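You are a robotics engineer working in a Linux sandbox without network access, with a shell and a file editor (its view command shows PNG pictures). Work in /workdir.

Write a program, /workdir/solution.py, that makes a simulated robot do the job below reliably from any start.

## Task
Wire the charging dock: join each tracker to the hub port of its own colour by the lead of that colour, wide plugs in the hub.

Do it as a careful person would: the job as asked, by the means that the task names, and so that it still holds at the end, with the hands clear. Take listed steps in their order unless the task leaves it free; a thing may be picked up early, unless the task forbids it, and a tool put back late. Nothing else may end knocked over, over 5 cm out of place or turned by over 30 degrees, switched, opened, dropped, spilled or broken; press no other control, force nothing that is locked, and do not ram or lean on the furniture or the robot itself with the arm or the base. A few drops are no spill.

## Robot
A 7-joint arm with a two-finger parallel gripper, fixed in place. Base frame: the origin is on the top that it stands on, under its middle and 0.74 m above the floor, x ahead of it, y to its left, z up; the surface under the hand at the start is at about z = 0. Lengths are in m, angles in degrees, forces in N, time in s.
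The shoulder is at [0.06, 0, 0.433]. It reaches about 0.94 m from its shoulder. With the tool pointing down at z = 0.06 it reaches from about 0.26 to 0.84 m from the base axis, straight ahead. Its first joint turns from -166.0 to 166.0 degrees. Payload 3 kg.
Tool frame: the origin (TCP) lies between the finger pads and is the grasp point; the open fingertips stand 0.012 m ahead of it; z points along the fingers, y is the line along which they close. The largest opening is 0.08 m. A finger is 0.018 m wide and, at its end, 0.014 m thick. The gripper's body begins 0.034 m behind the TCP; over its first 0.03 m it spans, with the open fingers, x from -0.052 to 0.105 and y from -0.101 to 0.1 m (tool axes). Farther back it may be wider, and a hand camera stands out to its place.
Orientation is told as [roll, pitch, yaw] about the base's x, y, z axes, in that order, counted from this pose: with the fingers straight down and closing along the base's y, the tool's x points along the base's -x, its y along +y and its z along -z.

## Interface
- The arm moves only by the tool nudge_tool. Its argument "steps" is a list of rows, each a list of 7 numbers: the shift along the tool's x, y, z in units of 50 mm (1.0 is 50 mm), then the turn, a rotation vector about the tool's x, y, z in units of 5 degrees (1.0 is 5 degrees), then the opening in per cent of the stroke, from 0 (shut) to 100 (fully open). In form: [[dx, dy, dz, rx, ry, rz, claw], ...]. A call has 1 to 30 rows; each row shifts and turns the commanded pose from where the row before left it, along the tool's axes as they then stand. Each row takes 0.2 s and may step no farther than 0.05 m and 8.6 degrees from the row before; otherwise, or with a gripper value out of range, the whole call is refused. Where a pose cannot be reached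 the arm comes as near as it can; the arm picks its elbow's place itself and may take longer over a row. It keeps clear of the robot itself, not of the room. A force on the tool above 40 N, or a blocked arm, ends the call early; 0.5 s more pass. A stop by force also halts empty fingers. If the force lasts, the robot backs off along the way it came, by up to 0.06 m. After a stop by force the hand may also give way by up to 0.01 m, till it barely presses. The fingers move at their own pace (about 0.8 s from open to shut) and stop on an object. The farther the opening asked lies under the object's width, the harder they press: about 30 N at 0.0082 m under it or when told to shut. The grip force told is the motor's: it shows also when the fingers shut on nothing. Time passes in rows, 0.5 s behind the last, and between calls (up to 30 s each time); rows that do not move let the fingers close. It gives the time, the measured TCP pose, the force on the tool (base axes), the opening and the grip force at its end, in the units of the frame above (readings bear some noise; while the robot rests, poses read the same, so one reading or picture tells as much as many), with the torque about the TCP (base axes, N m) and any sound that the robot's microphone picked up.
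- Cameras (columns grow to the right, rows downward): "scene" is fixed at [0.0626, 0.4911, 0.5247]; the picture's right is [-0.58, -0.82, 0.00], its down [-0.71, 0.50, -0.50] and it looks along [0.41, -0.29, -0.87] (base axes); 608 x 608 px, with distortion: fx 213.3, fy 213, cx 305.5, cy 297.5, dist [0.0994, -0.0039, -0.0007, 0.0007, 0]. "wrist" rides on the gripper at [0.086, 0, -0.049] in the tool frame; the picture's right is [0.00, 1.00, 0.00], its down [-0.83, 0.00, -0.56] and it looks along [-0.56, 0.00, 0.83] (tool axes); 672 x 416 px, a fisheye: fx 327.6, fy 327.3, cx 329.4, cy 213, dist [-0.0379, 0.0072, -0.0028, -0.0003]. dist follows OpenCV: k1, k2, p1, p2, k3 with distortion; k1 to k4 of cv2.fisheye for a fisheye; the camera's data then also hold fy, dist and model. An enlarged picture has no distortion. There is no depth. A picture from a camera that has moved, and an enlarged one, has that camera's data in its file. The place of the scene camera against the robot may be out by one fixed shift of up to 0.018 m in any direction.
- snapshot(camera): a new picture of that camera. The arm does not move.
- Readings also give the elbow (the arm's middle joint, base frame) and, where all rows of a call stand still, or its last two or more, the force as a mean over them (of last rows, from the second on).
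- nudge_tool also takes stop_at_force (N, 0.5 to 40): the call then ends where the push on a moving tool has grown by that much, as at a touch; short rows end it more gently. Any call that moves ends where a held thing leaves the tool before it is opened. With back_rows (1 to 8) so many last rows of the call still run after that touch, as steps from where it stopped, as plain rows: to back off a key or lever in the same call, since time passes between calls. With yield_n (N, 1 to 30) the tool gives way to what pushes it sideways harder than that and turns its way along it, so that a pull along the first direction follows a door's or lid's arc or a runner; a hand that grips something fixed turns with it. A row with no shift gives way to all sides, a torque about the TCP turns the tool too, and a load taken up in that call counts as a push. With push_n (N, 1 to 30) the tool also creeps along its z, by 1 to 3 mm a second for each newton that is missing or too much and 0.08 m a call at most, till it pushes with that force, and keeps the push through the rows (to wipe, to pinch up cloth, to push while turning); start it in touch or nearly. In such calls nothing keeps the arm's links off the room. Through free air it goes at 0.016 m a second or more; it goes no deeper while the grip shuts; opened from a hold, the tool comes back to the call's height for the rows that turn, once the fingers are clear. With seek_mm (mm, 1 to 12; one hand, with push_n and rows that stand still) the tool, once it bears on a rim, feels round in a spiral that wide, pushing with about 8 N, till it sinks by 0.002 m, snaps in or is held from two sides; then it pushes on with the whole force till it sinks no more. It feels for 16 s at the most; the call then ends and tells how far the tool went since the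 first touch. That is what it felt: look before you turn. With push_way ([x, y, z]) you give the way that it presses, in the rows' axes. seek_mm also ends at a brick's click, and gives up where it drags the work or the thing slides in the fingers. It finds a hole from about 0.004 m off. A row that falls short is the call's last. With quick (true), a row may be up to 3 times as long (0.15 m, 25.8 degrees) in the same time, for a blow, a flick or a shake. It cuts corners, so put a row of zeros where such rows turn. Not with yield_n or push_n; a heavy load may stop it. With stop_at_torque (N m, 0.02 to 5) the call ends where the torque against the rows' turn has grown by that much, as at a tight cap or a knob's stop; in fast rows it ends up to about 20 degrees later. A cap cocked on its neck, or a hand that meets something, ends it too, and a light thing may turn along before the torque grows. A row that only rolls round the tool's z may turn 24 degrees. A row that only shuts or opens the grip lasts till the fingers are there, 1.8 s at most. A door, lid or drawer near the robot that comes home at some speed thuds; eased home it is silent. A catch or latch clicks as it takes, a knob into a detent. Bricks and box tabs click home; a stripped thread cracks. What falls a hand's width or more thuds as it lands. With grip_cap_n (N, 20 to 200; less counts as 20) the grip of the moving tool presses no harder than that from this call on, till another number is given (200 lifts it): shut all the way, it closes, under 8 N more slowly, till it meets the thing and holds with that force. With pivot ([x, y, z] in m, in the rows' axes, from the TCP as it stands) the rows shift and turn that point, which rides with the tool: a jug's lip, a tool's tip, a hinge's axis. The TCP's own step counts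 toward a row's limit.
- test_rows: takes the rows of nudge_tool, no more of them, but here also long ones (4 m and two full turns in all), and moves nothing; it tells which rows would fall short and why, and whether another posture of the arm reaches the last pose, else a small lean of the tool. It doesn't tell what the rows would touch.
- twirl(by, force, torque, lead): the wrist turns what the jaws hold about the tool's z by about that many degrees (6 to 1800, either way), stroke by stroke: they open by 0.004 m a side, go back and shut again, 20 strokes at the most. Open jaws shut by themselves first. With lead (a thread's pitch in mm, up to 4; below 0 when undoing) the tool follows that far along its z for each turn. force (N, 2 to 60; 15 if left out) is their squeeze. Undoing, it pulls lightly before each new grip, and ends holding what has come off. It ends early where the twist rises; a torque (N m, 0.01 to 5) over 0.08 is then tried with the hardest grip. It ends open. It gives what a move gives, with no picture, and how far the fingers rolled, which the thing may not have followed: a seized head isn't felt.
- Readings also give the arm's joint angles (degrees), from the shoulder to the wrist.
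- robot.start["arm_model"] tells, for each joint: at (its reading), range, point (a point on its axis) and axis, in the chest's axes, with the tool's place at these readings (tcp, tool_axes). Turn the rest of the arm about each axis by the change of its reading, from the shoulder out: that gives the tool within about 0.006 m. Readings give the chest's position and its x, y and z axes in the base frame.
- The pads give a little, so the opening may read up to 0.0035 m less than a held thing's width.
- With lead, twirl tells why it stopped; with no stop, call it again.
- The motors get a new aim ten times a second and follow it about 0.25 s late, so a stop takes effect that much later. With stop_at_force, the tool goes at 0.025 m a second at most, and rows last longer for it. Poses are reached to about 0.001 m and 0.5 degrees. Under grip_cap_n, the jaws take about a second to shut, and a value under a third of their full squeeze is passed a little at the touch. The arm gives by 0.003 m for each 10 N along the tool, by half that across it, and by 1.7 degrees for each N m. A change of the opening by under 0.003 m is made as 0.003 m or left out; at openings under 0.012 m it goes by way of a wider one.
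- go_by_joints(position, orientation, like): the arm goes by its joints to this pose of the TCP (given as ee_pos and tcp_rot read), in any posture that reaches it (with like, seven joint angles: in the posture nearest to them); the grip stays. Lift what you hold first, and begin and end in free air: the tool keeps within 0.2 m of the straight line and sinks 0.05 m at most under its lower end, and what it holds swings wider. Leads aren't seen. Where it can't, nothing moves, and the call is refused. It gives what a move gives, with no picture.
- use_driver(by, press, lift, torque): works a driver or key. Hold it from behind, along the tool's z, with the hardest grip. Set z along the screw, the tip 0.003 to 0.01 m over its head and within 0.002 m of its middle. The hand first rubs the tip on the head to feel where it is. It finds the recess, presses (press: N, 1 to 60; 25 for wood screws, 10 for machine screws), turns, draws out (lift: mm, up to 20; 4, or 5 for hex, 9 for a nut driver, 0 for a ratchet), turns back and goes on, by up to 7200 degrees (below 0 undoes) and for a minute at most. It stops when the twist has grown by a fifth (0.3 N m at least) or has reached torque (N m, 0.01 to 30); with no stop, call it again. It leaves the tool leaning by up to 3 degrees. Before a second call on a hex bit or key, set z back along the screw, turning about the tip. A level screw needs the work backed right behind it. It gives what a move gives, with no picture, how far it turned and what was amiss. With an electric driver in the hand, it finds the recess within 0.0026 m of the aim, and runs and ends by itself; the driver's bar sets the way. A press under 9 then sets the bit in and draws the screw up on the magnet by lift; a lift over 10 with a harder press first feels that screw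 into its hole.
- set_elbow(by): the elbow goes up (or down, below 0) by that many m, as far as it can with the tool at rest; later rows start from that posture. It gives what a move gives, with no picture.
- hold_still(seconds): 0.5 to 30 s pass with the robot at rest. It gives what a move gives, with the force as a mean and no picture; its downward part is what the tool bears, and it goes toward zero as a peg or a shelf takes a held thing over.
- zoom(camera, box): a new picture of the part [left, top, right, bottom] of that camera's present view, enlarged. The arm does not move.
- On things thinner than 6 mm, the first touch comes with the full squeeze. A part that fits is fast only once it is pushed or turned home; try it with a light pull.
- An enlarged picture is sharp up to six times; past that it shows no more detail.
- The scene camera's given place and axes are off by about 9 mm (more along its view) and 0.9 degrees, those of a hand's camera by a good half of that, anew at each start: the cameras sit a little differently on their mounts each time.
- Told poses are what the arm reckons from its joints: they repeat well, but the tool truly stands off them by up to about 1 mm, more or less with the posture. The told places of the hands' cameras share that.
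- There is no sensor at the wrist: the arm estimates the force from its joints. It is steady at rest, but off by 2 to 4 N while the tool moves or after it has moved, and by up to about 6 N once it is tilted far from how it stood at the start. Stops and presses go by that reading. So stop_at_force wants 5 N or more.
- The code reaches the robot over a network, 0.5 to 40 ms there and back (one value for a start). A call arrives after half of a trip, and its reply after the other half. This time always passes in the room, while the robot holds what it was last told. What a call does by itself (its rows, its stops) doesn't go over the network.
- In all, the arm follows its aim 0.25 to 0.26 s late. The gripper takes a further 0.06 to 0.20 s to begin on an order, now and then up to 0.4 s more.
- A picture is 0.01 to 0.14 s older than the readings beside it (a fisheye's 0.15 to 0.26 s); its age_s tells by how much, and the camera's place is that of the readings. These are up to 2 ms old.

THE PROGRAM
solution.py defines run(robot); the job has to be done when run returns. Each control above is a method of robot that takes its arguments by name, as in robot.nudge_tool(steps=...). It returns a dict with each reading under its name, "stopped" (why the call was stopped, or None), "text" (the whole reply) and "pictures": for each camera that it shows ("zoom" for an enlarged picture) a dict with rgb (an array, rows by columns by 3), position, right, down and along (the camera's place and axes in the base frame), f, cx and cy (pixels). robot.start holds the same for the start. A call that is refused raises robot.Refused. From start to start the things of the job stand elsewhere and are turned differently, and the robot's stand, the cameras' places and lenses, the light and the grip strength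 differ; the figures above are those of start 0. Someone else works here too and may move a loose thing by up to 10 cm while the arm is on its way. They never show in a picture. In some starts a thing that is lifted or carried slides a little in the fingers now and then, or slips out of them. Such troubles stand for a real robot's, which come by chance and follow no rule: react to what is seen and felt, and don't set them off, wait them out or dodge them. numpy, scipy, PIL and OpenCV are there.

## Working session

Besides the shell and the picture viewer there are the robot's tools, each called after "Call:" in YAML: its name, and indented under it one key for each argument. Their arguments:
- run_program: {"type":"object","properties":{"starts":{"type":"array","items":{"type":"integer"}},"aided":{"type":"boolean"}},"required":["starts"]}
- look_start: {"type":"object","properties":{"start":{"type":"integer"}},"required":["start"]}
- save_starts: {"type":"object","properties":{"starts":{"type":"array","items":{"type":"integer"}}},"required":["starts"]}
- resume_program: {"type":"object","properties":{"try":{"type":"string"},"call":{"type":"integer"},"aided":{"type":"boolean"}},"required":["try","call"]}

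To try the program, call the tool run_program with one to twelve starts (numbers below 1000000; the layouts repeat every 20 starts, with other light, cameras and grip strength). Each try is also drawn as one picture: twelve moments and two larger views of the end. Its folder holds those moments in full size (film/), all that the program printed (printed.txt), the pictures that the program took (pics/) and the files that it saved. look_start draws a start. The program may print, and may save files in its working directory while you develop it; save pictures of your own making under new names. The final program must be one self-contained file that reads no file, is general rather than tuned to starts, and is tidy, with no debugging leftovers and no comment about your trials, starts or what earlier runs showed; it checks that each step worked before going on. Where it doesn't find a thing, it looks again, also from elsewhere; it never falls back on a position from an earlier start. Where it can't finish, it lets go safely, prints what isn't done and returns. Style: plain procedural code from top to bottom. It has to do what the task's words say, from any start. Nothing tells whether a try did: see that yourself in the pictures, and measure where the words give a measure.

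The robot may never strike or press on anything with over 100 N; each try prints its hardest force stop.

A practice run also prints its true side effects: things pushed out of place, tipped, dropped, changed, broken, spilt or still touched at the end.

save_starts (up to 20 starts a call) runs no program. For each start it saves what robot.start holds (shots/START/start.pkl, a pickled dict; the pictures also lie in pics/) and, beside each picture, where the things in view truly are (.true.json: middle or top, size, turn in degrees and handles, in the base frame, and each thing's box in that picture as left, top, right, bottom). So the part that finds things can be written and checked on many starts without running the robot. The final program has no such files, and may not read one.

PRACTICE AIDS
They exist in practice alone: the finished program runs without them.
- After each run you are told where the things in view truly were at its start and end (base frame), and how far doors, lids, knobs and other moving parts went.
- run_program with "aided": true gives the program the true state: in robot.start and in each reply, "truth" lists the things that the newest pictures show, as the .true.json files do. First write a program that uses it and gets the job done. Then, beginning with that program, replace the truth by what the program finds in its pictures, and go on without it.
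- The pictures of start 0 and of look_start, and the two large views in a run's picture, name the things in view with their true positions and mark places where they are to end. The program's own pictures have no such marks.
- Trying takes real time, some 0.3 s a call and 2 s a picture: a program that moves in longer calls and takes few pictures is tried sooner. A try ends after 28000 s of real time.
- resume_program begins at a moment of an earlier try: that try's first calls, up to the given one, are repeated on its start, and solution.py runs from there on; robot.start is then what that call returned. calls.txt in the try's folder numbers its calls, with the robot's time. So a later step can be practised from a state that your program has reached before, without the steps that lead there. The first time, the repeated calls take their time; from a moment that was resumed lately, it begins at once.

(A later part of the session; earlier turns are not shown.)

Call:
run_program:
  starts: [181,182,185,188,190,192,193,194,196,197,198,199]
  aided: false

```text
start 181: the program ran to its end; ended at 321 s after 229 calls; force stops 1, the hardest at 40 N; side effects: none; picture: runs/034_start181/film.png
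truly, at the start (base frame, m): red lead middle [0.59, 0.426, 0.002]; wide red plug middle [0.608, 0.323, 0.005], turned 173.0 degrees; narrow red plug middle [0.548, 0.332, 0.005], turned 173.0 degrees; yellow lead middle [0.445, 0.454, 0.002]; wide yellow plug middle [0.486, 0.358, 0.005], turned -174.0 degrees; narrow yellow plug middle [0.427, 0.353, 0.005], turned -174.0 degrees; green lead middle [0.304, 0.458, 0.003]; wide green plug middle [0.361, 0.371, 0.005], turned -164.0 degrees; narrow green plug middle [0.303, 0.356, 0.005], turned -165.0 degrees; blue lead middle [0.281, 0.451, 0.004]; wide blue plug middle [0.255, 0.334, 0.005], turned 159.0 degrees; narrow blue plug middle [0.207, 0.402, 0.005], turned 155.0 degrees; white lead middle [0.133, 0.425, 0.002]; wide white plug middle [0.157, 0.324, 0.005], turned 177.0 degrees; narrow white plug middle [0.098, 0.329, 0.005], turned 177.0 degrees
truly, at the end (base frame, m): red lead middle [0.421, 0.363, 0.02]; wide red plug middle [0.346, 0.284, 0.034], turned 180.0 degrees; narrow red plug middle [0.493, 0.286, 0.034], turned -180.0 degrees; yellow lead middle [0.469, 0.354, 0.018]; wide yellow plug middle [0.375, 0.285, 0.033], turned 180.0 degrees; narrow yellow plug middle [0.564, 0.286, 0.033], turned -177.0 degrees; green lead middle [0.217, 0.371, 0.017]; wide green plug middle [0.316, 0.285, 0.034], turned -178.0 degrees; narrow green plug middle [0.115, 0.287, 0.033], turned 176.0 degrees; blue lead middle [0.347, 0.374, 0.016]; wide blue plug middle [0.433, 0.285, 0.034], turned -179.0 degrees; narrow blue plug middle [0.258, 0.287, 0.033], turned 178.0 degrees; white lead middle [0.296, 0.366, 0.022]; wide white plug middle [0.404, 0.284, 0.034], turned -180.0 degrees; narrow white plug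 middle [0.185, 0.286, 0.034], turned 180.0 degrees; cooler middle [-0.058, 0.443, 0.053], turned 180.0 degrees
All five leads are plugged in.
real s 543 cpu 31.8

start 182: the program ran to its end; ended at 320 s after 225 calls; force stops 3, the hardest at 40 N; side effects: none; picture: runs/034_start182/film.png
truly, at the start (base frame, m): red lead middle [0.381, 0.537, 0.0]; wide red plug middle [0.411, 0.438, 0.005], turned -180.0 degrees; narrow red plug middle [0.351, 0.439, 0.005], turned -180.0 degrees; yellow lead middle [0.427, 0.41, 0.004]; wide yellow plug middle [0.441, 0.309, 0.005], turned 171.0 degrees; narrow yellow plug middle [0.382, 0.319, 0.005], turned 171.0 degrees; green lead middle [0.283, 0.427, 0.002]; wide green plug middle [0.25, 0.329, 0.005], turned 145.0 degrees; narrow green plug middle [0.202, 0.364, 0.005], turned 145.0 degrees; blue lead middle [0.11, 0.455, 0.002]; wide blue plug middle [0.143, 0.356, 0.005], turned -179.0 degrees; narrow blue plug middle [0.083, 0.356, 0.005], turned -179.0 degrees; white lead middle [0.012, 0.473, 0.002]; wide white plug middle [0.046, 0.375, 0.005], turned -178.0 degrees; narrow white plug middle [-0.014, 0.374, 0.005], turned -178.0 degrees; cooler middle [-0.158, 0.443, 0.053], turned 180.0 degrees
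truly, at the end (base frame, m): red lead middle [0.352, 0.329, 0.021]; wide red plug middle [0.246, 0.284, 0.034], turned 180.0 degrees; narrow red plug middle [0.393, 0.286, 0.033], turned -178.0 degrees; yellow lead middle [0.373, 0.356, 0.024]; wide yellow plug middle [0.275, 0.285, 0.033], turned 179.0 degrees; narrow yellow plug middle [0.465, 0.286, 0.034], turned -178.0 degrees; green lead middle [0.12, 0.369, 0.016]; wide green plug middle [0.217, 0.285, 0.034], turned -179.0 degrees; narrow green plug middle [0.014, 0.286, 0.034], turned 178.0 degrees; blue lead middle [0.241, 0.374, 0.018]; wide blue plug middle [0.333, 0.285, 0.034], turned -179.0 degrees; narrow blue plug middle [0.158, 0.286, 0.034], turned 178.0 degrees; white lead middle [0.196, 0.367, 0.022]; wide white plug middle [0.304, 0.284, 0.034], turned -180.0 degrees; narrow white plug middle [0.085, 0.286, 0.035], turned 180.0 degrees; cooler middle [-0.158, 0.443, 0.053], turned 180.0 degrees
All five leads are plugged in.
real s 534 cpu 34.1

start 185: the program ran to its end; ended at 295 s after 212 calls; force stops 0; side effects: none; picture: runs/034_start185/film.png
truly, at the start (base frame, m): red lead middle [0.553, 0.426, 0.003]; wide red plug middle [0.588, 0.329, 0.005], turned -176.0 degrees; narrow red plug middle [0.528, 0.326, 0.005], turned -179.0 degrees; yellow lead middle [0.494, 0.473, 0.002]; wide yellow plug middle [0.458, 0.375, 0.005], turned 149.0 degrees; narrow yellow plug middle [0.412, 0.412, 0.005], turned 142.0 degrees; green lead middle [0.326, 0.443, 0.002]; wide green plug middle [0.357, 0.343, 0.005], turned -180.0 degrees; narrow green plug middle [0.297, 0.344, 0.005], turned -180.0 degrees; blue lead middle [0.196, 0.424, 0.002]; wide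 blue plug middle [0.239, 0.329, 0.005], turned -173.0 degrees; narrow blue plug middle [0.179, 0.323, 0.005], turned -173.0 degrees; white lead middle [0.056, 0.439, 0.002]; wide white plug middle [0.129, 0.365, 0.005], turned -152.0 degrees; narrow white plug middle [0.076, 0.338, 0.005], turned -152.0 degrees; cooler middle [-0.058, 0.443, 0.053], turned 180.0 degrees
truly, at the end (base frame, m): red lead middle [0.428, 0.371, 0.025]; wide red plug middle [0.346, 0.284, 0.034], turned 180.0 degrees; narrow red plug middle [0.493, 0.287, 0.033], turned -179.0 degrees; yellow lead middle [0.47, 0.354, 0.022]; wide yellow plug middle [0.376, 0.285, 0.034], turned 178.0 degrees; narrow yellow plug middle [0.564, 0.286, 0.034], turned -178.0 degrees; green lead middle [0.217, 0.37, 0.018]; wide green plug middle [0.317, 0.285, 0.034], turned -179.0 degrees; narrow green plug middle [0.114, 0.286, 0.034], turned 177.0 degrees; blue lead middle [0.343, 0.374, 0.018]; wide blue plug middle [0.433, 0.284, 0.034], turned -180.0 degrees; narrow blue plug middle [0.258, 0.286, 0.034], turned 178.0 degrees; white lead middle [0.296, 0.367, 0.021]; wide white plug middle [0.404, 0.285, 0.034], turned -180.0 degrees; narrow white plug middle [0.185, 0.287, 0.033], turned 179.0 degrees; cooler middle [-0.058, 0.443, 0.053], turned 180.0 degrees
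All five leads are plugged in.
real s 507 cpu 31.4

start 188: the program ran to its end; ended at 341 s after 244 calls; force stops 0; side effects: none; picture: runs/034_start188/film.png
truly, at the start (base frame, m): red lead middle [0.373, 0.466, 0.002]; wide red plug middle [0.419, 0.372, 0.005], turned -170.0 degrees; narrow red plug middle [0.36, 0.364, 0.005], turned -170.0 degrees; yellow lead middle [0.275, 0.438, 0.002]; wide yellow plug middle [0.297, 0.337, 0.005], turned 175.0 degrees; narrow yellow plug middle [0.238, 0.343, 0.005], turned 175.0 degrees; green lead middle [0.333, 0.357, 0.007]; wide green plug middle [0.372, 0.262, 0.005], turned -177.0 degrees; narrow green plug middle [0.312, 0.26, 0.005], turned -177.0 degrees; blue lead middle [0.155, 0.432, 0.002]; wide blue plug middle [0.155, 0.328, 0.005], turned 163.0 degrees; narrow blue plug middle [0.098, 0.347, 0.005], turned 163.0 degrees; white lead middle [-0.017, 0.366, 0.002]; wide white plug middle [0.047, 0.284, 0.005], turned -159.0 degrees; narrow white plug middle [-0.01, 0.264, 0.005], turned -159.0 degrees
truly, at the end (base frame, m): red lead middle [0.319, 0.313, 0.021]; wide red plug middle [0.246, 0.234, 0.034], turned 180.0 degrees; narrow red plug middle [0.393, 0.236, 0.034], turned -180.0 degrees; yellow lead middle [0.369, 0.311, 0.025]; wide yellow plug middle [0.276, 0.235, 0.033], turned 179.0 degrees; narrow yellow plug middle [0.465, 0.236, 0.033], turned -178.0 degrees; green lead middle [0.138, 0.311, 0.02]; wide green plug middle [0.217, 0.235, 0.034], turned 180.0 degrees; narrow green plug middle [0.014, 0.236, 0.033], turned 176.0 degrees; blue lead middle [0.224, 0.307, 0.023]; wide blue plug middle [0.333, 0.235, 0.034], turned -178.0 degrees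; narrow blue plug middle [0.157, 0.236, 0.034], turned -180.0 degrees; white lead middle [0.198, 0.315, 0.017]; wide white plug middle [0.304, 0.234, 0.034], turned 180.0 degrees; narrow white plug middle [0.085, 0.236, 0.033], turned 180.0 degrees; cooler middle [-0.158, 0.393, 0.053], turned 180.0 degrees
All five leads are plugged in.
real s 592 cpu 38.3

start 190: the program ran to its end; ended at 341 s after 251 calls; force stops 0; side effects: none; picture: runs/034_start190/film.png
truly, at the start (base frame, m): red lead middle [0.599, 0.448, 0.002]; wide red plug middle [0.572, 0.347, 0.005], turned 148.0 degrees; narrow red plug middle [0.522, 0.38, 0.005], turned 148.0 degrees; yellow lead middle [0.457, 0.48, 0.002]; wide yellow plug middle [0.467, 0.376, 0.005], turned 169.0 degrees; narrow yellow plug middle [0.408, 0.389, 0.005], turned 169.0 degrees; green lead middle [0.366, 0.363, 0.003]; wide green plug middle [0.442, 0.295, 0.005], turned 169.0 degrees; narrow green plug middle [0.383, 0.308, 0.005], turned 169.0 degrees; blue lead middle [0.329, 0.463, 0.002]; wide blue plug middle [0.344, 0.36, 0.005], turned 171.0 degrees; narrow blue plug middle [0.285, 0.37, 0.005], turned 171.0 degrees; white lead middle [0.08, 0.46, 0.002]; wide white plug middle [0.131, 0.369, 0.005], turned -167.0 degrees; narrow white plug middle [0.072, 0.357, 0.005], turned -167.0 degrees
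truly, at the end (base frame, m): red lead middle [0.42, 0.364, 0.02]; wide red plug middle [0.346, 0.285, 0.034], turned 180.0 degrees; narrow red plug middle [0.492, 0.286, 0.034], turned -177.0 degrees; yellow lead middle [0.469, 0.354, 0.021]; wide yellow plug middle [0.375, 0.285, 0.034], turned 180.0 degrees; narrow yellow plug middle [0.565, 0.286, 0.034], turned -179.0 degrees; green lead middle [0.194, 0.359, 0.018]; wide green plug middle [0.317, 0.285, 0.034], turned -179.0 degrees; narrow green plug middle [0.113, 0.286, 0.034], turned 179.0 degrees; blue lead middle [0.345, 0.373, 0.016]; wide blue plug middle [0.433, 0.284, 0.034], turned -180.0 degrees; narrow blue plug middle [0.257, 0.286, 0.034], turned 180.0 degrees; white lead middle [0.294, 0.367, 0.022]; wide white plug middle [0.404, 0.284, 0.034], turned -180.0 degrees; narrow white plug middle [0.185, 0.286, 0.034], turned 179.0 degrees; cooler middle [-0.058, 0.443, 0.053], turned 180.0 degrees
All five leads are plugged in.
real s 563 cpu 38.8

start 192: the program ran to its end; ended at 413 s after 283 calls; force stops 0; side effects: none; picture: runs/034_start192/film.png
truly, at the start (base frame, m): red lead middle [0.545, 0.437, 0.003]; wide red plug middle [0.608, 0.361, 0.005], turned -162.0 degrees; narrow red plug middle [0.555, 0.328, 0.005], turned -163.0 degrees; yellow lead middle [0.497, 0.455, 0.003]; wide yellow plug middle [0.496, 0.351, 0.005], turned 166.0 degrees; narrow yellow plug middle [0.441, 0.369, 0.005], turned 162.0 degrees; green lead middle [0.393, 0.397, 0.002]; wide green plug middle [0.415, 0.296, 0.005], turned 176.0 degrees; narrow green plug middle [0.356, 0.301, 0.005], turned 176.0 degrees; blue lead middle [0.225, 0.413, 0.002]; wide blue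 plug middle [0.253, 0.313, 0.005], turned 178.0 degrees; narrow blue plug middle [0.193, 0.316, 0.005], turned 178.0 degrees; white lead middle [0.104, 0.513, 0.002]; wide white plug middle [0.162, 0.426, 0.005], turned -163.0 degrees; narrow white plug middle [0.104, 0.41, 0.005], turned -163.0 degrees
truly, at the end (base frame, m): red lead middle [0.43, 0.367, 0.024]; wide red plug middle [0.346, 0.285, 0.034], turned 180.0 degrees; narrow red plug middle [0.492, 0.286, 0.034], turned -177.0 degrees; yellow lead middle [0.469, 0.35, 0.021]; wide yellow plug middle [0.375, 0.285, 0.034], turned 179.0 degrees; narrow yellow plug middle [0.565, 0.286, 0.034], turned -179.0 degrees; green lead middle [0.219, 0.369, 0.017]; wide green plug middle [0.317, 0.285, 0.034], turned -180.0 degrees; narrow green plug middle [0.114, 0.286, 0.034], turned 177.0 degrees; blue lead middle [0.342, 0.374, 0.018]; wide blue plug middle [0.433, 0.285, 0.034], turned -180.0 degrees; narrow blue plug middle [0.258, 0.287, 0.034], turned 178.0 degrees; white lead middle [0.295, 0.367, 0.023]; wide white plug middle [0.404, 0.285, 0.034], turned -180.0 degrees; narrow white plug middle [0.185, 0.286, 0.034], turned 180.0 degrees; cooler middle [-0.059, 0.443, 0.053], turned -180.0 degrees
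All five leads are plugged in.
real s 688 cpu 41.4

start 193: the program ran to its end; ended at 925 s after 594 calls; force stops 0; side effects: none; picture: runs/034_start193/film.png
truly, at the start (base frame, m): red lead middle [0.45, 0.506, 0.002]; wide red plug middle [0.509, 0.421, 0.005], turned -164.0 degrees; narrow red plug middle [0.452, 0.403, 0.005], turned -164.0 degrees; yellow lead middle [0.416, 0.515, 0.003]; wide yellow plug middle [0.4, 0.409, 0.005], turned 156.0 degrees; narrow yellow plug middle [0.348, 0.441, 0.005], turned 156.0 degrees; green lead middle [0.399, 0.416, 0.004]; wide green plug middle [0.446, 0.328, 0.005], turned -164.0 degrees; narrow green plug middle [0.388, 0.313, 0.005], turned -164.0 degrees; blue lead middle [0.232, 0.458, 0.002]; wide blue plug middle [0.275, 0.363, 0.005], turned -171.0 degrees; narrow blue plug middle [0.217, 0.357, 0.005], turned -175.0 degrees; white lead middle [0.181, 0.479, 0.004]; wide white plug middle [0.164, 0.376, 0.005], turned 154.0 degrees; narrow white plug middle [0.111, 0.404, 0.005], turned 154.0 degrees
truly, at the end (base frame, m): red lead middle [0.419, 0.362, 0.018]; wide red plug middle [0.346, 0.284, 0.034], turned 180.0 degrees; narrow red plug middle [0.493, 0.286, 0.033], turned -179.0 degrees; yellow lead middle [0.466, 0.37, 0.027]; wide yellow plug middle [0.376, 0.285, 0.034], turned -1.0 degrees; narrow yellow plug middle [0.565, 0.286, 0.034], turned 180.0 degrees; green lead middle [0.226, 0.369, 0.017]; wide green plug middle [0.317, 0.285, 0.034], turned -179.0 degrees; narrow green plug middle [0.114, 0.286, 0.034], turned 175.0 degrees; blue lead middle [0.337, 0.373, 0.02]; wide blue plug middle [0.432, 0.285, 0.034], turned -178.0 degrees; narrow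 blue plug middle [0.257, 0.286, 0.034], turned -180.0 degrees; white lead middle [0.187, 0.453, 0.008]; wide white plug middle [0.171, 0.554, -0.083], turned 113.0 degrees; narrow white plug middle [0.185, 0.286, 0.034], turned 0.0 degrees; cooler middle [-0.058, 0.443, 0.053], turned 180.0 degrees
Not done: these plugs are not in their ports: wide white
real s 1499 cpu 103.2

start 194: the program ran to its end; ended at 483 s after 326 calls; force stops 2, the hardest at 40 N; side effects: none; picture: runs/034_start194/film.png
truly, at the start (base frame, m): red lead middle [0.543, 0.496, 0.003]; wide red plug middle [0.57, 0.395, 0.005], turned 178.0 degrees; narrow red plug middle [0.51, 0.399, 0.005], turned 178.0 degrees; yellow lead middle [0.508, 0.408, 0.002]; wide yellow plug middle [0.529, 0.306, 0.005], turned 175.0 degrees; narrow yellow plug middle [0.469, 0.313, 0.005], turned 175.0 degrees; green lead middle [0.336, 0.452, 0.002]; wide green plug middle [0.366, 0.352, 0.005], turned 180.0 degrees; narrow green plug middle [0.306, 0.353, 0.005], turned 180.0 degrees; blue lead middle [0.26, 0.431, 0.002]; wide blue plug middle [0.27, 0.327, 0.005], turned 169.0 degrees; narrow blue plug middle [0.212, 0.34, 0.005], turned 169.0 degrees; white lead middle [0.046, 0.461, 0.002]; wide white plug middle [0.128, 0.398, 0.005], turned -144.0 degrees; narrow white plug middle [0.079, 0.364, 0.005], turned -144.0 degrees
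truly, at the end (base frame, m): red lead middle [0.43, 0.37, 0.025]; wide red plug middle [0.346, 0.284, 0.034], turned 180.0 degrees; narrow red plug middle [0.492, 0.287, 0.033], turned -176.0 degrees; yellow lead middle [0.469, 0.354, 0.023]; wide yellow plug middle [0.375, 0.284, 0.034], turned 180.0 degrees; narrow yellow plug middle [0.565, 0.286, 0.034], turned -180.0 degrees; green lead middle [0.223, 0.369, 0.017]; wide green plug middle [0.316, 0.285, 0.034], turned -178.0 degrees; narrow green plug middle [0.113, 0.286, 0.034], turned 179.0 degrees; blue lead middle [0.339, 0.374, 0.018]; wide blue plug middle [0.432, 0.285, 0.034], turned -178.0 degrees; narrow blue plug middle [0.258, 0.286, 0.034], turned 178.0 degrees; white lead middle [0.294, 0.365, 0.02]; wide white plug middle [0.404, 0.285, 0.034], turned -179.0 degrees; narrow white plug middle [0.185, 0.286, 0.033], turned -180.0 degrees; cooler middle [-0.058, 0.443, 0.053], turned 180.0 degrees
All five leads are plugged in.
real s 887 cpu 46.7

start 196: the program ran to its end; ended at 566 s after 373 calls; force stops 2, the hardest at 44 N; side effects: none; picture: runs/034_start196/film.png
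truly, at the start (base frame, m): red lead middle [0.571, 0.475, 0.002]; wide red plug middle [0.604, 0.376, 0.005], turned -179.0 degrees; narrow red plug middle [0.544, 0.376, 0.005], turned -179.0 degrees; yellow lead middle [0.498, 0.401, 0.002]; wide yellow plug middle [0.51, 0.298, 0.005], turned 170.0 degrees; narrow yellow plug middle [0.451, 0.309, 0.005], turned 170.0 degrees; green lead middle [0.354, 0.394, 0.002]; wide green plug middle [0.381, 0.294, 0.005], turned 179.0 degrees; narrow green plug middle [0.321, 0.296, 0.005], turned 179.0 degrees; blue lead middle [0.276, 0.395, 0.002]; wide blue plug middle [0.285, 0.292, 0.005], turned 168.0 degrees; narrow blue plug middle [0.227, 0.305, 0.005], turned 168.0 degrees; white lead middle [0.046, 0.445, 0.002]; wide white plug middle [0.11, 0.363, 0.005], turned -159.0 degrees; narrow white plug middle [0.054, 0.342, 0.005], turned -159.0 degrees
truly, at the end (base frame, m): red lead middle [0.42, 0.364, 0.02]; wide red plug middle [0.346, 0.285, 0.034], turned 179.0 degrees; narrow red plug middle [0.492, 0.286, 0.034], turned -177.0 degrees; yellow lead middle [0.463, 0.355, 0.019]; wide yellow plug middle [0.375, 0.285, 0.034], turned -179.0 degrees; narrow yellow plug middle [0.564, 0.286, 0.034], turned -177.0 degrees; green lead middle [0.217, 0.369, 0.018]; wide green plug middle [0.317, 0.284, 0.034], turned -180.0 degrees; narrow green plug middle [0.114, 0.286, 0.034], turned 177.0 degrees; blue lead middle [0.345, 0.374, 0.016]; wide blue plug middle [0.433, 0.285, 0.034], turned -178.0 degrees; narrow blue plug middle [0.257, 0.286, 0.034], turned 179.0 degrees; white lead middle [0.298, 0.366, 0.022]; wide white plug middle [0.404, 0.284, 0.034], turned -180.0 degrees; narrow white plug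 middle [0.185, 0.286, 0.034], turned 178.0 degrees; cooler middle [-0.058, 0.443, 0.053], turned -179.0 degrees
All five leads are plugged in.
real s 1027 cpu 67.1

start 197: the program ran to its end; ended at 1004 s after 654 calls; force stops 4, the hardest at 45 N; side effects: none; picture: runs/034_start197/film.png
truly, at the start (base frame, m): red lead middle [0.522, 0.473, 0.003]; wide red plug middle [0.595, 0.4, 0.005], turned -151.0 degrees; narrow red plug middle [0.542, 0.371, 0.005], turned -153.0 degrees; yellow lead middle [0.486, 0.473, 0.003]; wide yellow plug middle [0.489, 0.362, 0.005], turned 172.0 degrees; narrow yellow plug middle [0.436, 0.391, 0.005], turned 170.0 degrees; green lead middle [0.328, 0.407, 0.002]; wide green plug middle [0.375, 0.314, 0.005], turned -170.0 degrees; narrow green plug middle [0.316, 0.305, 0.005], turned -170.0 degrees; blue lead middle [0.238, 0.43, 0.002]; wide blue plug middle [0.268, 0.33, 0.005], turned 180.0 degrees; narrow blue plug middle [0.208, 0.332, 0.005], turned 180.0 degrees; white lead middle [0.141, 0.42, 0.002]; wide white plug middle [0.136, 0.316, 0.005], turned 161.0 degrees; narrow white plug middle [0.08, 0.337, 0.005], turned 161.0 degrees
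truly, at the end (base frame, m): red lead middle [0.421, 0.364, 0.02]; wide red plug middle [0.346, 0.285, 0.034], turned 179.0 degrees; narrow red plug middle [0.492, 0.286, 0.034], turned -178.0 degrees; yellow lead middle [0.464, 0.354, 0.022]; wide yellow plug middle [0.375, 0.285, 0.034], turned -179.0 degrees; narrow yellow plug middle [0.564, 0.286, 0.034], turned -177.0 degrees; green lead middle [0.232, 0.362, 0.014]; wide green plug middle [0.317, 0.285, 0.033], turned -180.0 degrees; narrow green plug middle [0.114, 0.286, 0.034], turned 176.0 degrees; blue lead middle [0.341, 0.373, 0.017]; wide blue plug middle [0.433, 0.285, 0.034], turned -179.0 degrees; narrow blue plug middle [0.257, 0.286, 0.034], turned 179.0 degrees; white lead middle [0.221, 0.408, 0.019]; wide white plug middle [0.289, 0.433, 0.009], turned 123.0 degrees; narrow white plug middle [0.185, 0.286, 0.034], turned 0.0 degrees; cooler middle [-0.058, 0.443, 0.053], turned 180.0 degrees
Not done: these plugs are not in their ports: wide white
real s 1977 cpu 126.2

start 198: the program ran to its end; ended at 347 s after 247 calls; force stops 0; side effects: none; picture: runs/034_start198/film.png
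truly, at the start (base frame, m): red lead middle [0.468, 0.53, 0.001]; wide red plug middle [0.504, 0.432, 0.005], turned -177.0 degrees; narrow red plug middle [0.444, 0.431, 0.005], turned -177.0 degrees; yellow lead middle [0.518, 0.409, 0.004]; wide yellow plug middle [0.5, 0.308, 0.005], turned 152.0 degrees; narrow yellow plug middle [0.448, 0.336, 0.005], turned 152.0 degrees; green lead middle [0.299, 0.459, 0.002]; wide green plug middle [0.367, 0.38, 0.005], turned -155.0 degrees; narrow green plug middle [0.312, 0.358, 0.005], turned -157.0 degrees; blue lead middle [0.226, 0.482, 0.003]; wide blue plug middle [0.253, 0.38, 0.005], turned -179.0 degrees; narrow blue plug middle [0.207, 0.387, 0.005], turned -176.0 degrees; white lead middle [0.138, 0.481, 0.002]; wide white plug middle [0.148, 0.376, 0.005], turned 174.0 degrees; narrow white plug middle [0.091, 0.392, 0.005], turned 166.0 degrees
truly, at the end (base frame, m): red lead middle [0.418, 0.362, 0.017]; wide red plug middle [0.346, 0.284, 0.034], turned 180.0 degrees; narrow red plug middle [0.492, 0.286, 0.033], turned -178.0 degrees; yellow lead middle [0.472, 0.35, 0.019]; wide yellow plug middle [0.375, 0.285, 0.033], turned -180.0 degrees; narrow yellow plug middle [0.564, 0.286, 0.034], turned -178.0 degrees; green lead middle [0.223, 0.369, 0.018]; wide green plug middle [0.317, 0.285, 0.033], turned -179.0 degrees; narrow green plug middle [0.113, 0.286, 0.034], turned 179.0 degrees; blue lead middle [0.334, 0.371, 0.019]; wide blue plug middle [0.433, 0.285, 0.033], turned -179.0 degrees; narrow blue plug middle [0.258, 0.286, 0.034], turned 179.0 degrees; white lead middle [0.3, 0.364, 0.017]; wide white plug middle [0.404, 0.284, 0.034], turned -180.0 degrees; narrow white plug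 middle [0.185, 0.286, 0.034], turned -179.0 degrees; cooler middle [-0.058, 0.443, 0.053], turned 180.0 degrees
All five leads are plugged in.
real s 573 cpu 42.6

start 199: the program ran to its end; ended at 341 s after 244 calls; force stops 1, the hardest at 40 N; side effects: none; picture: runs/034_start199/film.png
truly, at the start (base frame, m): red lead middle [0.492, 0.482, 0.002]; wide red plug middle [0.573, 0.416, 0.005], turned -146.0 degrees; narrow red plug middle [0.523, 0.384, 0.005], turned -146.0 degrees; yellow lead middle [0.359, 0.519, 0.002]; wide yellow plug middle [0.406, 0.425, 0.005], turned -170.0 degrees; narrow yellow plug middle [0.345, 0.417, 0.005], turned -172.0 degrees; green lead middle [0.392, 0.44, 0.002]; wide green plug middle [0.454, 0.362, 0.005], turned -162.0 degrees; narrow green plug middle [0.4, 0.333, 0.005], turned -159.0 degrees; blue lead middle [0.21, 0.455, 0.002]; wide blue plug middle [0.265, 0.366, 0.005], turned -166.0 degrees; narrow blue plug middle [0.206, 0.352, 0.005], turned -166.0 degrees; white lead middle [0.078, 0.468, 0.002]; wide white plug middle [0.154, 0.397, 0.005], turned -150.0 degrees; narrow white plug middle [0.102, 0.368, 0.005], turned -150.0 degrees
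truly, at the end (base frame, m): red lead middle [0.422, 0.365, 0.021]; wide red plug middle [0.346, 0.284, 0.034], turned 180.0 degrees; narrow red plug middle [0.492, 0.286, 0.033], turned -178.0 degrees; yellow lead middle [0.457, 0.364, 0.025]; wide yellow plug middle [0.375, 0.286, 0.033], turned 180.0 degrees; narrow yellow plug middle [0.564, 0.286, 0.034], turned -178.0 degrees; green lead middle [0.217, 0.366, 0.016]; wide green plug middle [0.317, 0.285, 0.034], turned 179.0 degrees; narrow green plug middle [0.113, 0.286, 0.034], turned 180.0 degrees; blue lead middle [0.345, 0.373, 0.016]; wide blue plug middle [0.433, 0.285, 0.034], turned -179.0 degrees; narrow blue plug middle [0.257, 0.286, 0.034], turned 180.0 degrees; white lead middle [0.296, 0.367, 0.022]; wide white plug middle [0.404, 0.284, 0.034], turned -180.0 degrees; narrow white plug middle [0.185, 0.286, 0.035], turned 179.0 degrees; cooler middle [-0.058, 0.443, 0.053], turned 180.0 degrees
All five leads are plugged in.
real s 595 cpu 39.1
```

```bash
cd /workdir; for d in runs/034_*; do n=$(basename $d); echo "$n $(grep '^=====' $d/trace.txt | awk '{k=substr($2,1,1) substr($3,1,1); e=($(NF-1)=="True")?"*":""; if ($4=="proud") e="p"; if ($4=="unplug") e="U"; printf "%s%s ", k, e}')"; done | cut -c1-300; grep -v '^  #' runs/034_start193/trace.txt | cut -c1-150 | grep -v '^seat ' | awk '/===== white/{f=1} f' | head -150
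```

```text
034_start181 gn gw yn yw bw bn rn rw ww ww ww wn 
034_start182 gn gw yw yn yw rw rn bw bn ww wn wn 
034_start185 gn gw yn yw bw bn rn rw ww wn 
034_start188 gn gw yw yn rw rn bw bn ww ww ww wn 
034_start190 gn gw bw bn yn yw rn rw ww gn ww ww wn 
034_start192 gn gw yn yw bw bn rn rnp rw ww wn ynp ynp yn 
034_start193 gn gw yn yw rw rn bw bn ww ww ww wn ww* wnU ww ww wn ww ww ww ww wnp ww ww ww ww ww ww ww ww ww ww bnp 
034_start194 gn gw rn yw yn yw bw bn rn rw ww wn wn wn gnp wn wn wn 
034_start196 gn bw yn yw bw bn rn rw ww ww ww ww ww gw wn ww ww ww ww 
034_start197 gn gw yn yw bw bn rn* rn rn rw ww wn ww ww ww ww ww ww ww ww ww* wnU wn ww* ww ww ww ww ww ww ww wnU wn wn* ww 
034_start198 gn gw yn yw rw rn bw bn ww gnp wn wn 
034_start199 yw yn gn gw bw bw bn rn rw ww wn wn gnp 
===== white wide 0.72 [-209.8  105.4] -27 False 0.09
grip collar at -23 tilt 7 turn 0 roll 0 open 12 run-in -2 out [22. 44.] price 1.73 refused 0
take failed 3.2 0.0
===== white wide 0.66 [-214.1  105.3] -31 False 0.06
grip cord at -28 tilt 7 turn 0 roll 0 open 12 run-in 0 out [31. 51.] price 3.79 refused 0
arch 0.95 [0. 0. 1.]
put down [-185.   60.] 0
===== white wide 0.96 [-191.7   65. ] -23 False 0.41
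grip collar at -23 tilt 7 turn 0 roll 0 open 12 run-in -2 out [0. 0.] price 0.74 refused 0
in hand wide 0.85 [ 1.1  2.2  0.  -5.2  0. ] 1.07 [   1.     0.1    0.1  -30.9 -178.8]
in hand narrow 0.63 [   4.2   -1.4    0.  -114.5    0. ] 0.77 [   2.7   -2.5    3.   -45.4 -110.1]
seek  7.3 [-0.0003, -0.001, -0.0008]
press False True 0.0048 [-0.3, 4.2, 1.5]
short -16.3
in hand wide 0.76 [ -1.  -10.2   0.  -16.1   0. ] 0.81 [ -1.4 -10.1  -1.2 -13.5  51.7]
in hand narrow 0.88 [ -1.7 -11.5   0.  -36.4   0. ] 0.88 [ -2.  -10.4  -1.7 -54.6 144.7]
seek  -34.0 [0.0028, -0.0046, 0.0025]
put down [-140.  100.] 17
survey [('ww', 0.7, -128, 90, 20), ('wn', 0.7, -266, 127, -44)]
===== white narrow 0.81 [-265.2  127. ] -44 False -0.32
grip body at 0 tilt 14 turn 0 roll 0 open 18 run-in 0 out [0. 0.] price 0.00 refused 0
in hand narrow 1.06 [ 1.2 -2.7  0.   2.5  0. ] 1.05 [  0.9   0.1  -2.8  -3.5 -39.9]
press False True 0.0115 [-0.6, 16.8, -5.8]
===== white wide 0.69 [-106.5   93.1] 87 True -0.05
===== white narrow unplug
put down [-125.  170.] -34
===== white wide 0.9 [-93.6 111. ] 35 False 0.3
grip cord at -36 tilt 7 turn 0 roll 0 open 12 run-in 0 out [-35.  49.] price 4.08 refused 0
arch 0.94 [ 1. -1. 11.]
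put down [ 10. 170.] 17
===== white wide 0.94 [-21.  182.9] 48 False 0.38
grip collar at -24 tilt 7 turn 8 roll 0 open 15 run-in -2 out [0. 0.] price 0.84 refused 0
take failed -0.0 0.0
===== white narrow 0.78 [-83.5 145.2] -7 False -0.22
grip collar at -23 tilt 7 turn 0 roll 0 open 12 run-in -1 out [ 4. 32.] price 0.50 refused 0
in hand wide 0.78 [  3.3  -1.3   0.  -68.8   0. ] 0.81 [  2.7   1.1  -2.7 -90.1 -23.1]
in hand narrow 0.97 [  1.4  -1.1   0.  -16.9   0. ] 0.98 [ 1.5 -1.2  0.3 -2.4 40.3]
press True True 0.0044 [-2.6, 25.8, 2.4]
===== white wide 0.91 [-86.9 160. ] 111 False 0.42
grip collar at -23 tilt 7 turn 0 roll 0 open 22 run-in 12 out [0. 0.] price 3.94 refused 0
take failed 2.7 0.0144
===== white wide 0.89 [-89.  158.2] 111 False 0.4
grip any at 0 tilt 7 turn 0 roll 0 open 22 run-in 0 out [0. 0.] price 4.34 refused 0
put down [-35. 100.] 34
===== white wide 0.95 [-45.1  93.1] 79 False 0.4
grip any at 0 tilt 7 turn 14 roll -8 open 28 run-in 0 out [0. 0.] price 3.85 refused 0
put down [-110.  170.] 52
===== white wide 0.78 [-108.1  171.4] 65 False 0.16
grip collar at -23 tilt 7 turn 0 roll 0 open 12 run-in -2 out [0. 0.] price 0.83 refused 0
in hand wide 0.57 [  2.5  -8.1   0.  -34.1   0. ] 0.8 [ 4.3 -6.4 -5.5  0.2 68.8]
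seek  -3.5 [-0.0015, -0.0043, -0.0039]
press False True 0.0 [0.0, 1.7, 1.2]
short -11.1
survey []
survey []
===== white narrow proud
press False False 0.0052 [-2.1, -0.1, 1.4]
survey []
survey []
===== white wide 0.0 [-54.8 279.3] 171 False 0.0
grip cord at -88 tilt 7 turn -27 roll 0 open 18 run-in 0 out [-69. -14.] price 4.60 refused 2
arch 0.9 [-3. -3. 11.]
===== white wide 0.0 [-124.9  279.9] 152 False 0.0
grip cord at -120 tilt 7 turn 68 roll 0 open 18 run-in 0 out [ 41. -57.] price 4.59 refused 2
arch 0.87 [ 0. -1.  5.]
===== white wide 0.0 [-124.2  278. ] 162 False 0.0
grip cord at -116 tilt 7 turn 55 roll 0 open 18 run-in 0 out [-57. -41.] price 4.38 refused 1
arch 0.7 [ 0. -5. 13.]
===== white wide 0.0 [-174.8  280. ] 166 False 0.0
grip cord at -148 tilt 7 turn 50 roll 0 open 12 run-in 0 out [ 57. -41.] price 4.42 refused 3
arch 0.96 [ 0. -1.  5.]
===== white wide 0.0 [-148.5  279.3] 148 False 0.0
grip cord at -140 tilt 20 turn 59 roll 0 open 12 run-in 0 out [ 43. -55.] price 4.59 refused 1
arch 0.95 [ 0. -1.  3.]
===== white wide 0.0 [-134.5  275.1] 139 False 0.0
grip cord at -124 tilt 20 turn 77 roll 0 open 18 run-in 0 out [ 51. -48.] price 4.56 refused 1
arch 0.93 [ 0. -3.  7.]
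===== white wide 0.0 [-137.1  278.5] 143 False 0.0
grip cord at -124 tilt 7 turn 77 roll 0 open 18 run-in 0 out [ 35. -61.] price 4.54 refused 1
arch 0.96 [ 1. -4. 15.]
===== white wide 0.0 [-142.3  278.1] 148 False 0.0
grip cord at -136 tilt 7 turn 77 roll 0 open 18 run-in 0 out [ 42. -56.] price 5.14 refused 6
arch 0.96 [ 2. -3. 11.]
===== white wide 0.0 [-144.6  281.2] 162 False 0.0
grip cord at -148 tilt 7 turn 41 roll 0 open 12 run-in 0 out [ 51. -48.] price 4.54 refused 1
arch 0.92 [-0. -2.  9.]
===== white wide 0.0 [-127.   279.2] 148 False 0.0
grip cord at -116 tilt 7 turn 55 roll 0 open 18 run-in 0 out [-65. -25.] price 4.50 refused 2
arch 0.93 [ 2. -5. 19.]
===== blue narrow proud
press False True 0.0056 [-3.7, 35.4, 0.9]
Not done: these plugs are not in their ports: wide white
```

```bash
cd /workdir; grep -v '^  #' runs/034_start197/trace.txt | cut -c1-150 | grep -v '^seat ' | awk '/===== white/{f=1} f' | head -190
```

```text
===== white wide 0.98 [-240.3   43.9] -19 False 0.46
grip cord at -96 tilt 7 turn 0 roll 0 open 12 run-in 0 out [64. 28.] price 4.81 refused 0
arch 0.45 [0. 1. 1.]
===== white narrow 0.96 [-261.5  104.7] -35 False -0.46
grip body at 0 tilt 14 turn 0 roll 0 open 18 run-in 0 out [0. 0.] price 0.00 refused 0
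in hand narrow 1.03 [-0.1 -0.3  0.  -9.5  0. ] 1.05 [  -0.4    3.1   -4.   -23.6 -118.8]
press False True 0.0113 [-3.0, 20.4, -4.3]
short 2.6
press True False 0.0049 [0.3, 2.9, 0.6]
===== white wide 0.99 [-221.9   77.1] -61 False 0.47
grip cord at -44 tilt 7 turn 18 roll 0 open 12 run-in 0 out [51. 32.] price 4.07 refused 0
arch 0.96 [0. 0. 3.]
put down [-260.  120.] -34
===== white wide 0.9 [-224.3  112.5] 9 False 0.32
grip collar at -23 tilt 7 turn 0 roll 0 open 12 run-in -2 out [-4. 22.] price 0.73 refused 0
in hand wide 0.83 [-0.9  6.1  0.   8.9  0. ] 0.84 [ -0.9   4.6   1.    1.3 -68.7]
press False False 0.0052 [0.7, 1.7, -0.5]
short 13.1
in hand wide 0.82 [ -0.    0.3   0.  -17.6   0. ] 0.84 [  0.1  -1.    1.4 -19.7 -22.8]
seek  12.0 [-0.0006, 0.0009, 0.0019]
press False False 0.0052 [-0.1, 2.6, -2.0]
short 12.0
in hand wide 0.86 [ 0.2  0.8  0.  49.2  0. ] 0.85 [  0.2   0.1   0.4  46.3 -31.4]
seek  13.1 [-0.0012, 0.0012, 0.001]
press False False 0.005 [-0.3, 2.6, -0.1]
short 13.3
put down [-260.  120.] -17
survey [('ww', 0.83, -256, 187, -64)]
===== white wide 0.87 [-255.   184.7] -67 False 0.26
grip collar at -24 tilt 7 turn 8 roll 0 open 15 run-in -2 out [0. 0.] price 2.84 refused 0
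in hand wide 0.71 [ -2.   13.    0.  -12.9   0. ] 0.92 [   0.7    0.2    7.    44.4 -321.6]
seek  5.7 [-0.0005, -0.0011, -0.0022]
press True True 0.0041 [1.6, 30.7, -4.9]
===== white wide 0.67 [16.6 36.6] 11 False 0.12
grip cord at -60 tilt 7 turn 27 roll 0 open 18 run-in 0 out [-42.  43.] price 4.83 refused 0
arch 0.02 [-1.  0.  1.]
take failed 0.2 0.0
===== white wide 0.0 [-137.   146.6] 143 False 0.0
===== white wide 0.69 [18.7 32.1] 11 False 0.15
grip cord at -52 tilt 20 turn 32 roll 0 open 18 run-in 0 out [-39.  46.] price 6.27 refused 0
arch 0.73 [10. -2. 43.]
put down [-35. 100.] 52
===== white wide 0.46 [-52.6  86.8] 75 False 0.08
grip any at 10 tilt 7 turn 0 roll -8 open 22 run-in 0 out [0. 0.] price 4.10 refused 0
put down [-95. 170.] 52
===== white wide 0.77 [-87.1 138.4] 178 False -0.29
grip cord at -88 tilt 7 turn -155 roll 0 open 12 run-in 0 out [-65. -27.] price 4.77 refused 2
arch 0.57 [10.  5. 35.]
===== white wide 0.66 [-108.3   96.2] 132 True -0.05
===== white narrow unplug
put down [-185.  170.] -52
===== white narrow 0.95 [-206.5  178.6] -77 False -0.33
grip body at 0 tilt 14 turn 0 roll 0 open 18 run-in 0 out [0. 0.] price 0.00 refused 0
in hand narrow 1.03 [ -0.3  -0.8   0.  -21.5   0. ] 1.02 [ -0.3   0.3  -1.5 -23.9 -66.8]
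press False True 0.0113 [-2.0, 17.9, -3.6]
short 1.3
press True True 0.0045 [-1.7, 31.5, 1.4]
===== white wide 0.68 [-104.    96.7] 123 True -0.05
grip cord at -40 tilt 20 turn -82 roll 0 open 18 run-in 0 out [-58. -15.] price 5.09 refused 0
arch 0.92 [ 1. -0.  5.]
put down [ -5. 170.] 52
===== white wide 0.64 [-81.2 162. ] -134 False 0.13
grip collar at -24 tilt 7 turn 8 roll 0 open 25 run-in 48 out [ 39. -38.] price 2.18 refused 0
take failed 0.5 0.009
===== white wide 0.62 [-67.7 131. ] -173 False 0.19
grip any at -12 tilt 30 turn -180 roll 0 open 22 run-in 0 out [  4. -38.] price 12.67 refused 3
put down [-125.  170.] 52
survey []
survey [('ww', 0.7, -115, 177, 83)]
===== white wide 0.77 [-113.4  175.5] 84 False 0.15
grip collar at -24 tilt 7 turn -8 roll 0 open 25 run-in 36 out [-49.   5.] price 2.71 refused 0
take failed 0.3 0.0
===== white wide 0.86 [-164.   165.7] 136 False 0.24
grip collar at -23 tilt 7 turn 0 roll 0 open 12 run-in -2 out [0. 0.] price 3.79 refused 0
in hand wide 0.88 [  1.    2.4   0.  101.5   0. ] 0.86 [  0.9   3.3  -0.2  97.7 113.9]
press False False 0.0 [-1.6, 5.0, -1.3]
short -12.6
survey [('ww', 0.44, -19, 29, -25)]
===== white wide 0.0 [23.  18.8] 1 False 0.0
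===== white wide 0.49 [ 3.8 20.6] -17 False 0.04
grip cord at -64 tilt 20 turn 55 roll 0 open 18 run-in 0 out [-23.  55.] price 5.52 refused 0
arch 0.77 [ 5. -2. 27.]
put down [ 10. 170.] 52
===== white wide 0.68 [-10.4  27.2] 12 False 0.21
===== white narrow unplug
put down [-110.  170.] -34
===== white narrow 0.75 [-134.8  162.3] 26 False -0.21
grip body at 0 tilt 14 turn 0 roll 0 open 18 run-in 0 out [0. 0.] price 0.00 refused 0
take failed 3.3 0.0135
pat 11.7
===== white narrow 0.74 [-144.3  152.4] 46 True -0.05
grip rolling at -1 tilt 2 turn 0 roll -16 open 13 run-in 0 out [-14.  14.] price 0.56 refused 0
in hand narrow 0.93 [  0.3  -0.8   0.  -70.6   0. ] 0.95 [  0.   -0.9  -0.9 -43.   58. ]
press False True 0.0112 [-4.5, 20.4, -3.0]
short 2.6
press True True 0.0049 [-1.4, 31.5, -0.7]
===== white wide 0.48 [-22.4  26. ] 11 False -0.48
grip cord at -28 tilt 7 turn 9 roll 0 open 18 run-in 0 out [-28.  53.] price 10.94 refused 0
arch 0.87 [1. 0. 9.]
put down [-80. 170.] 52
Not done: these plugs are not in their ports: wide white
```

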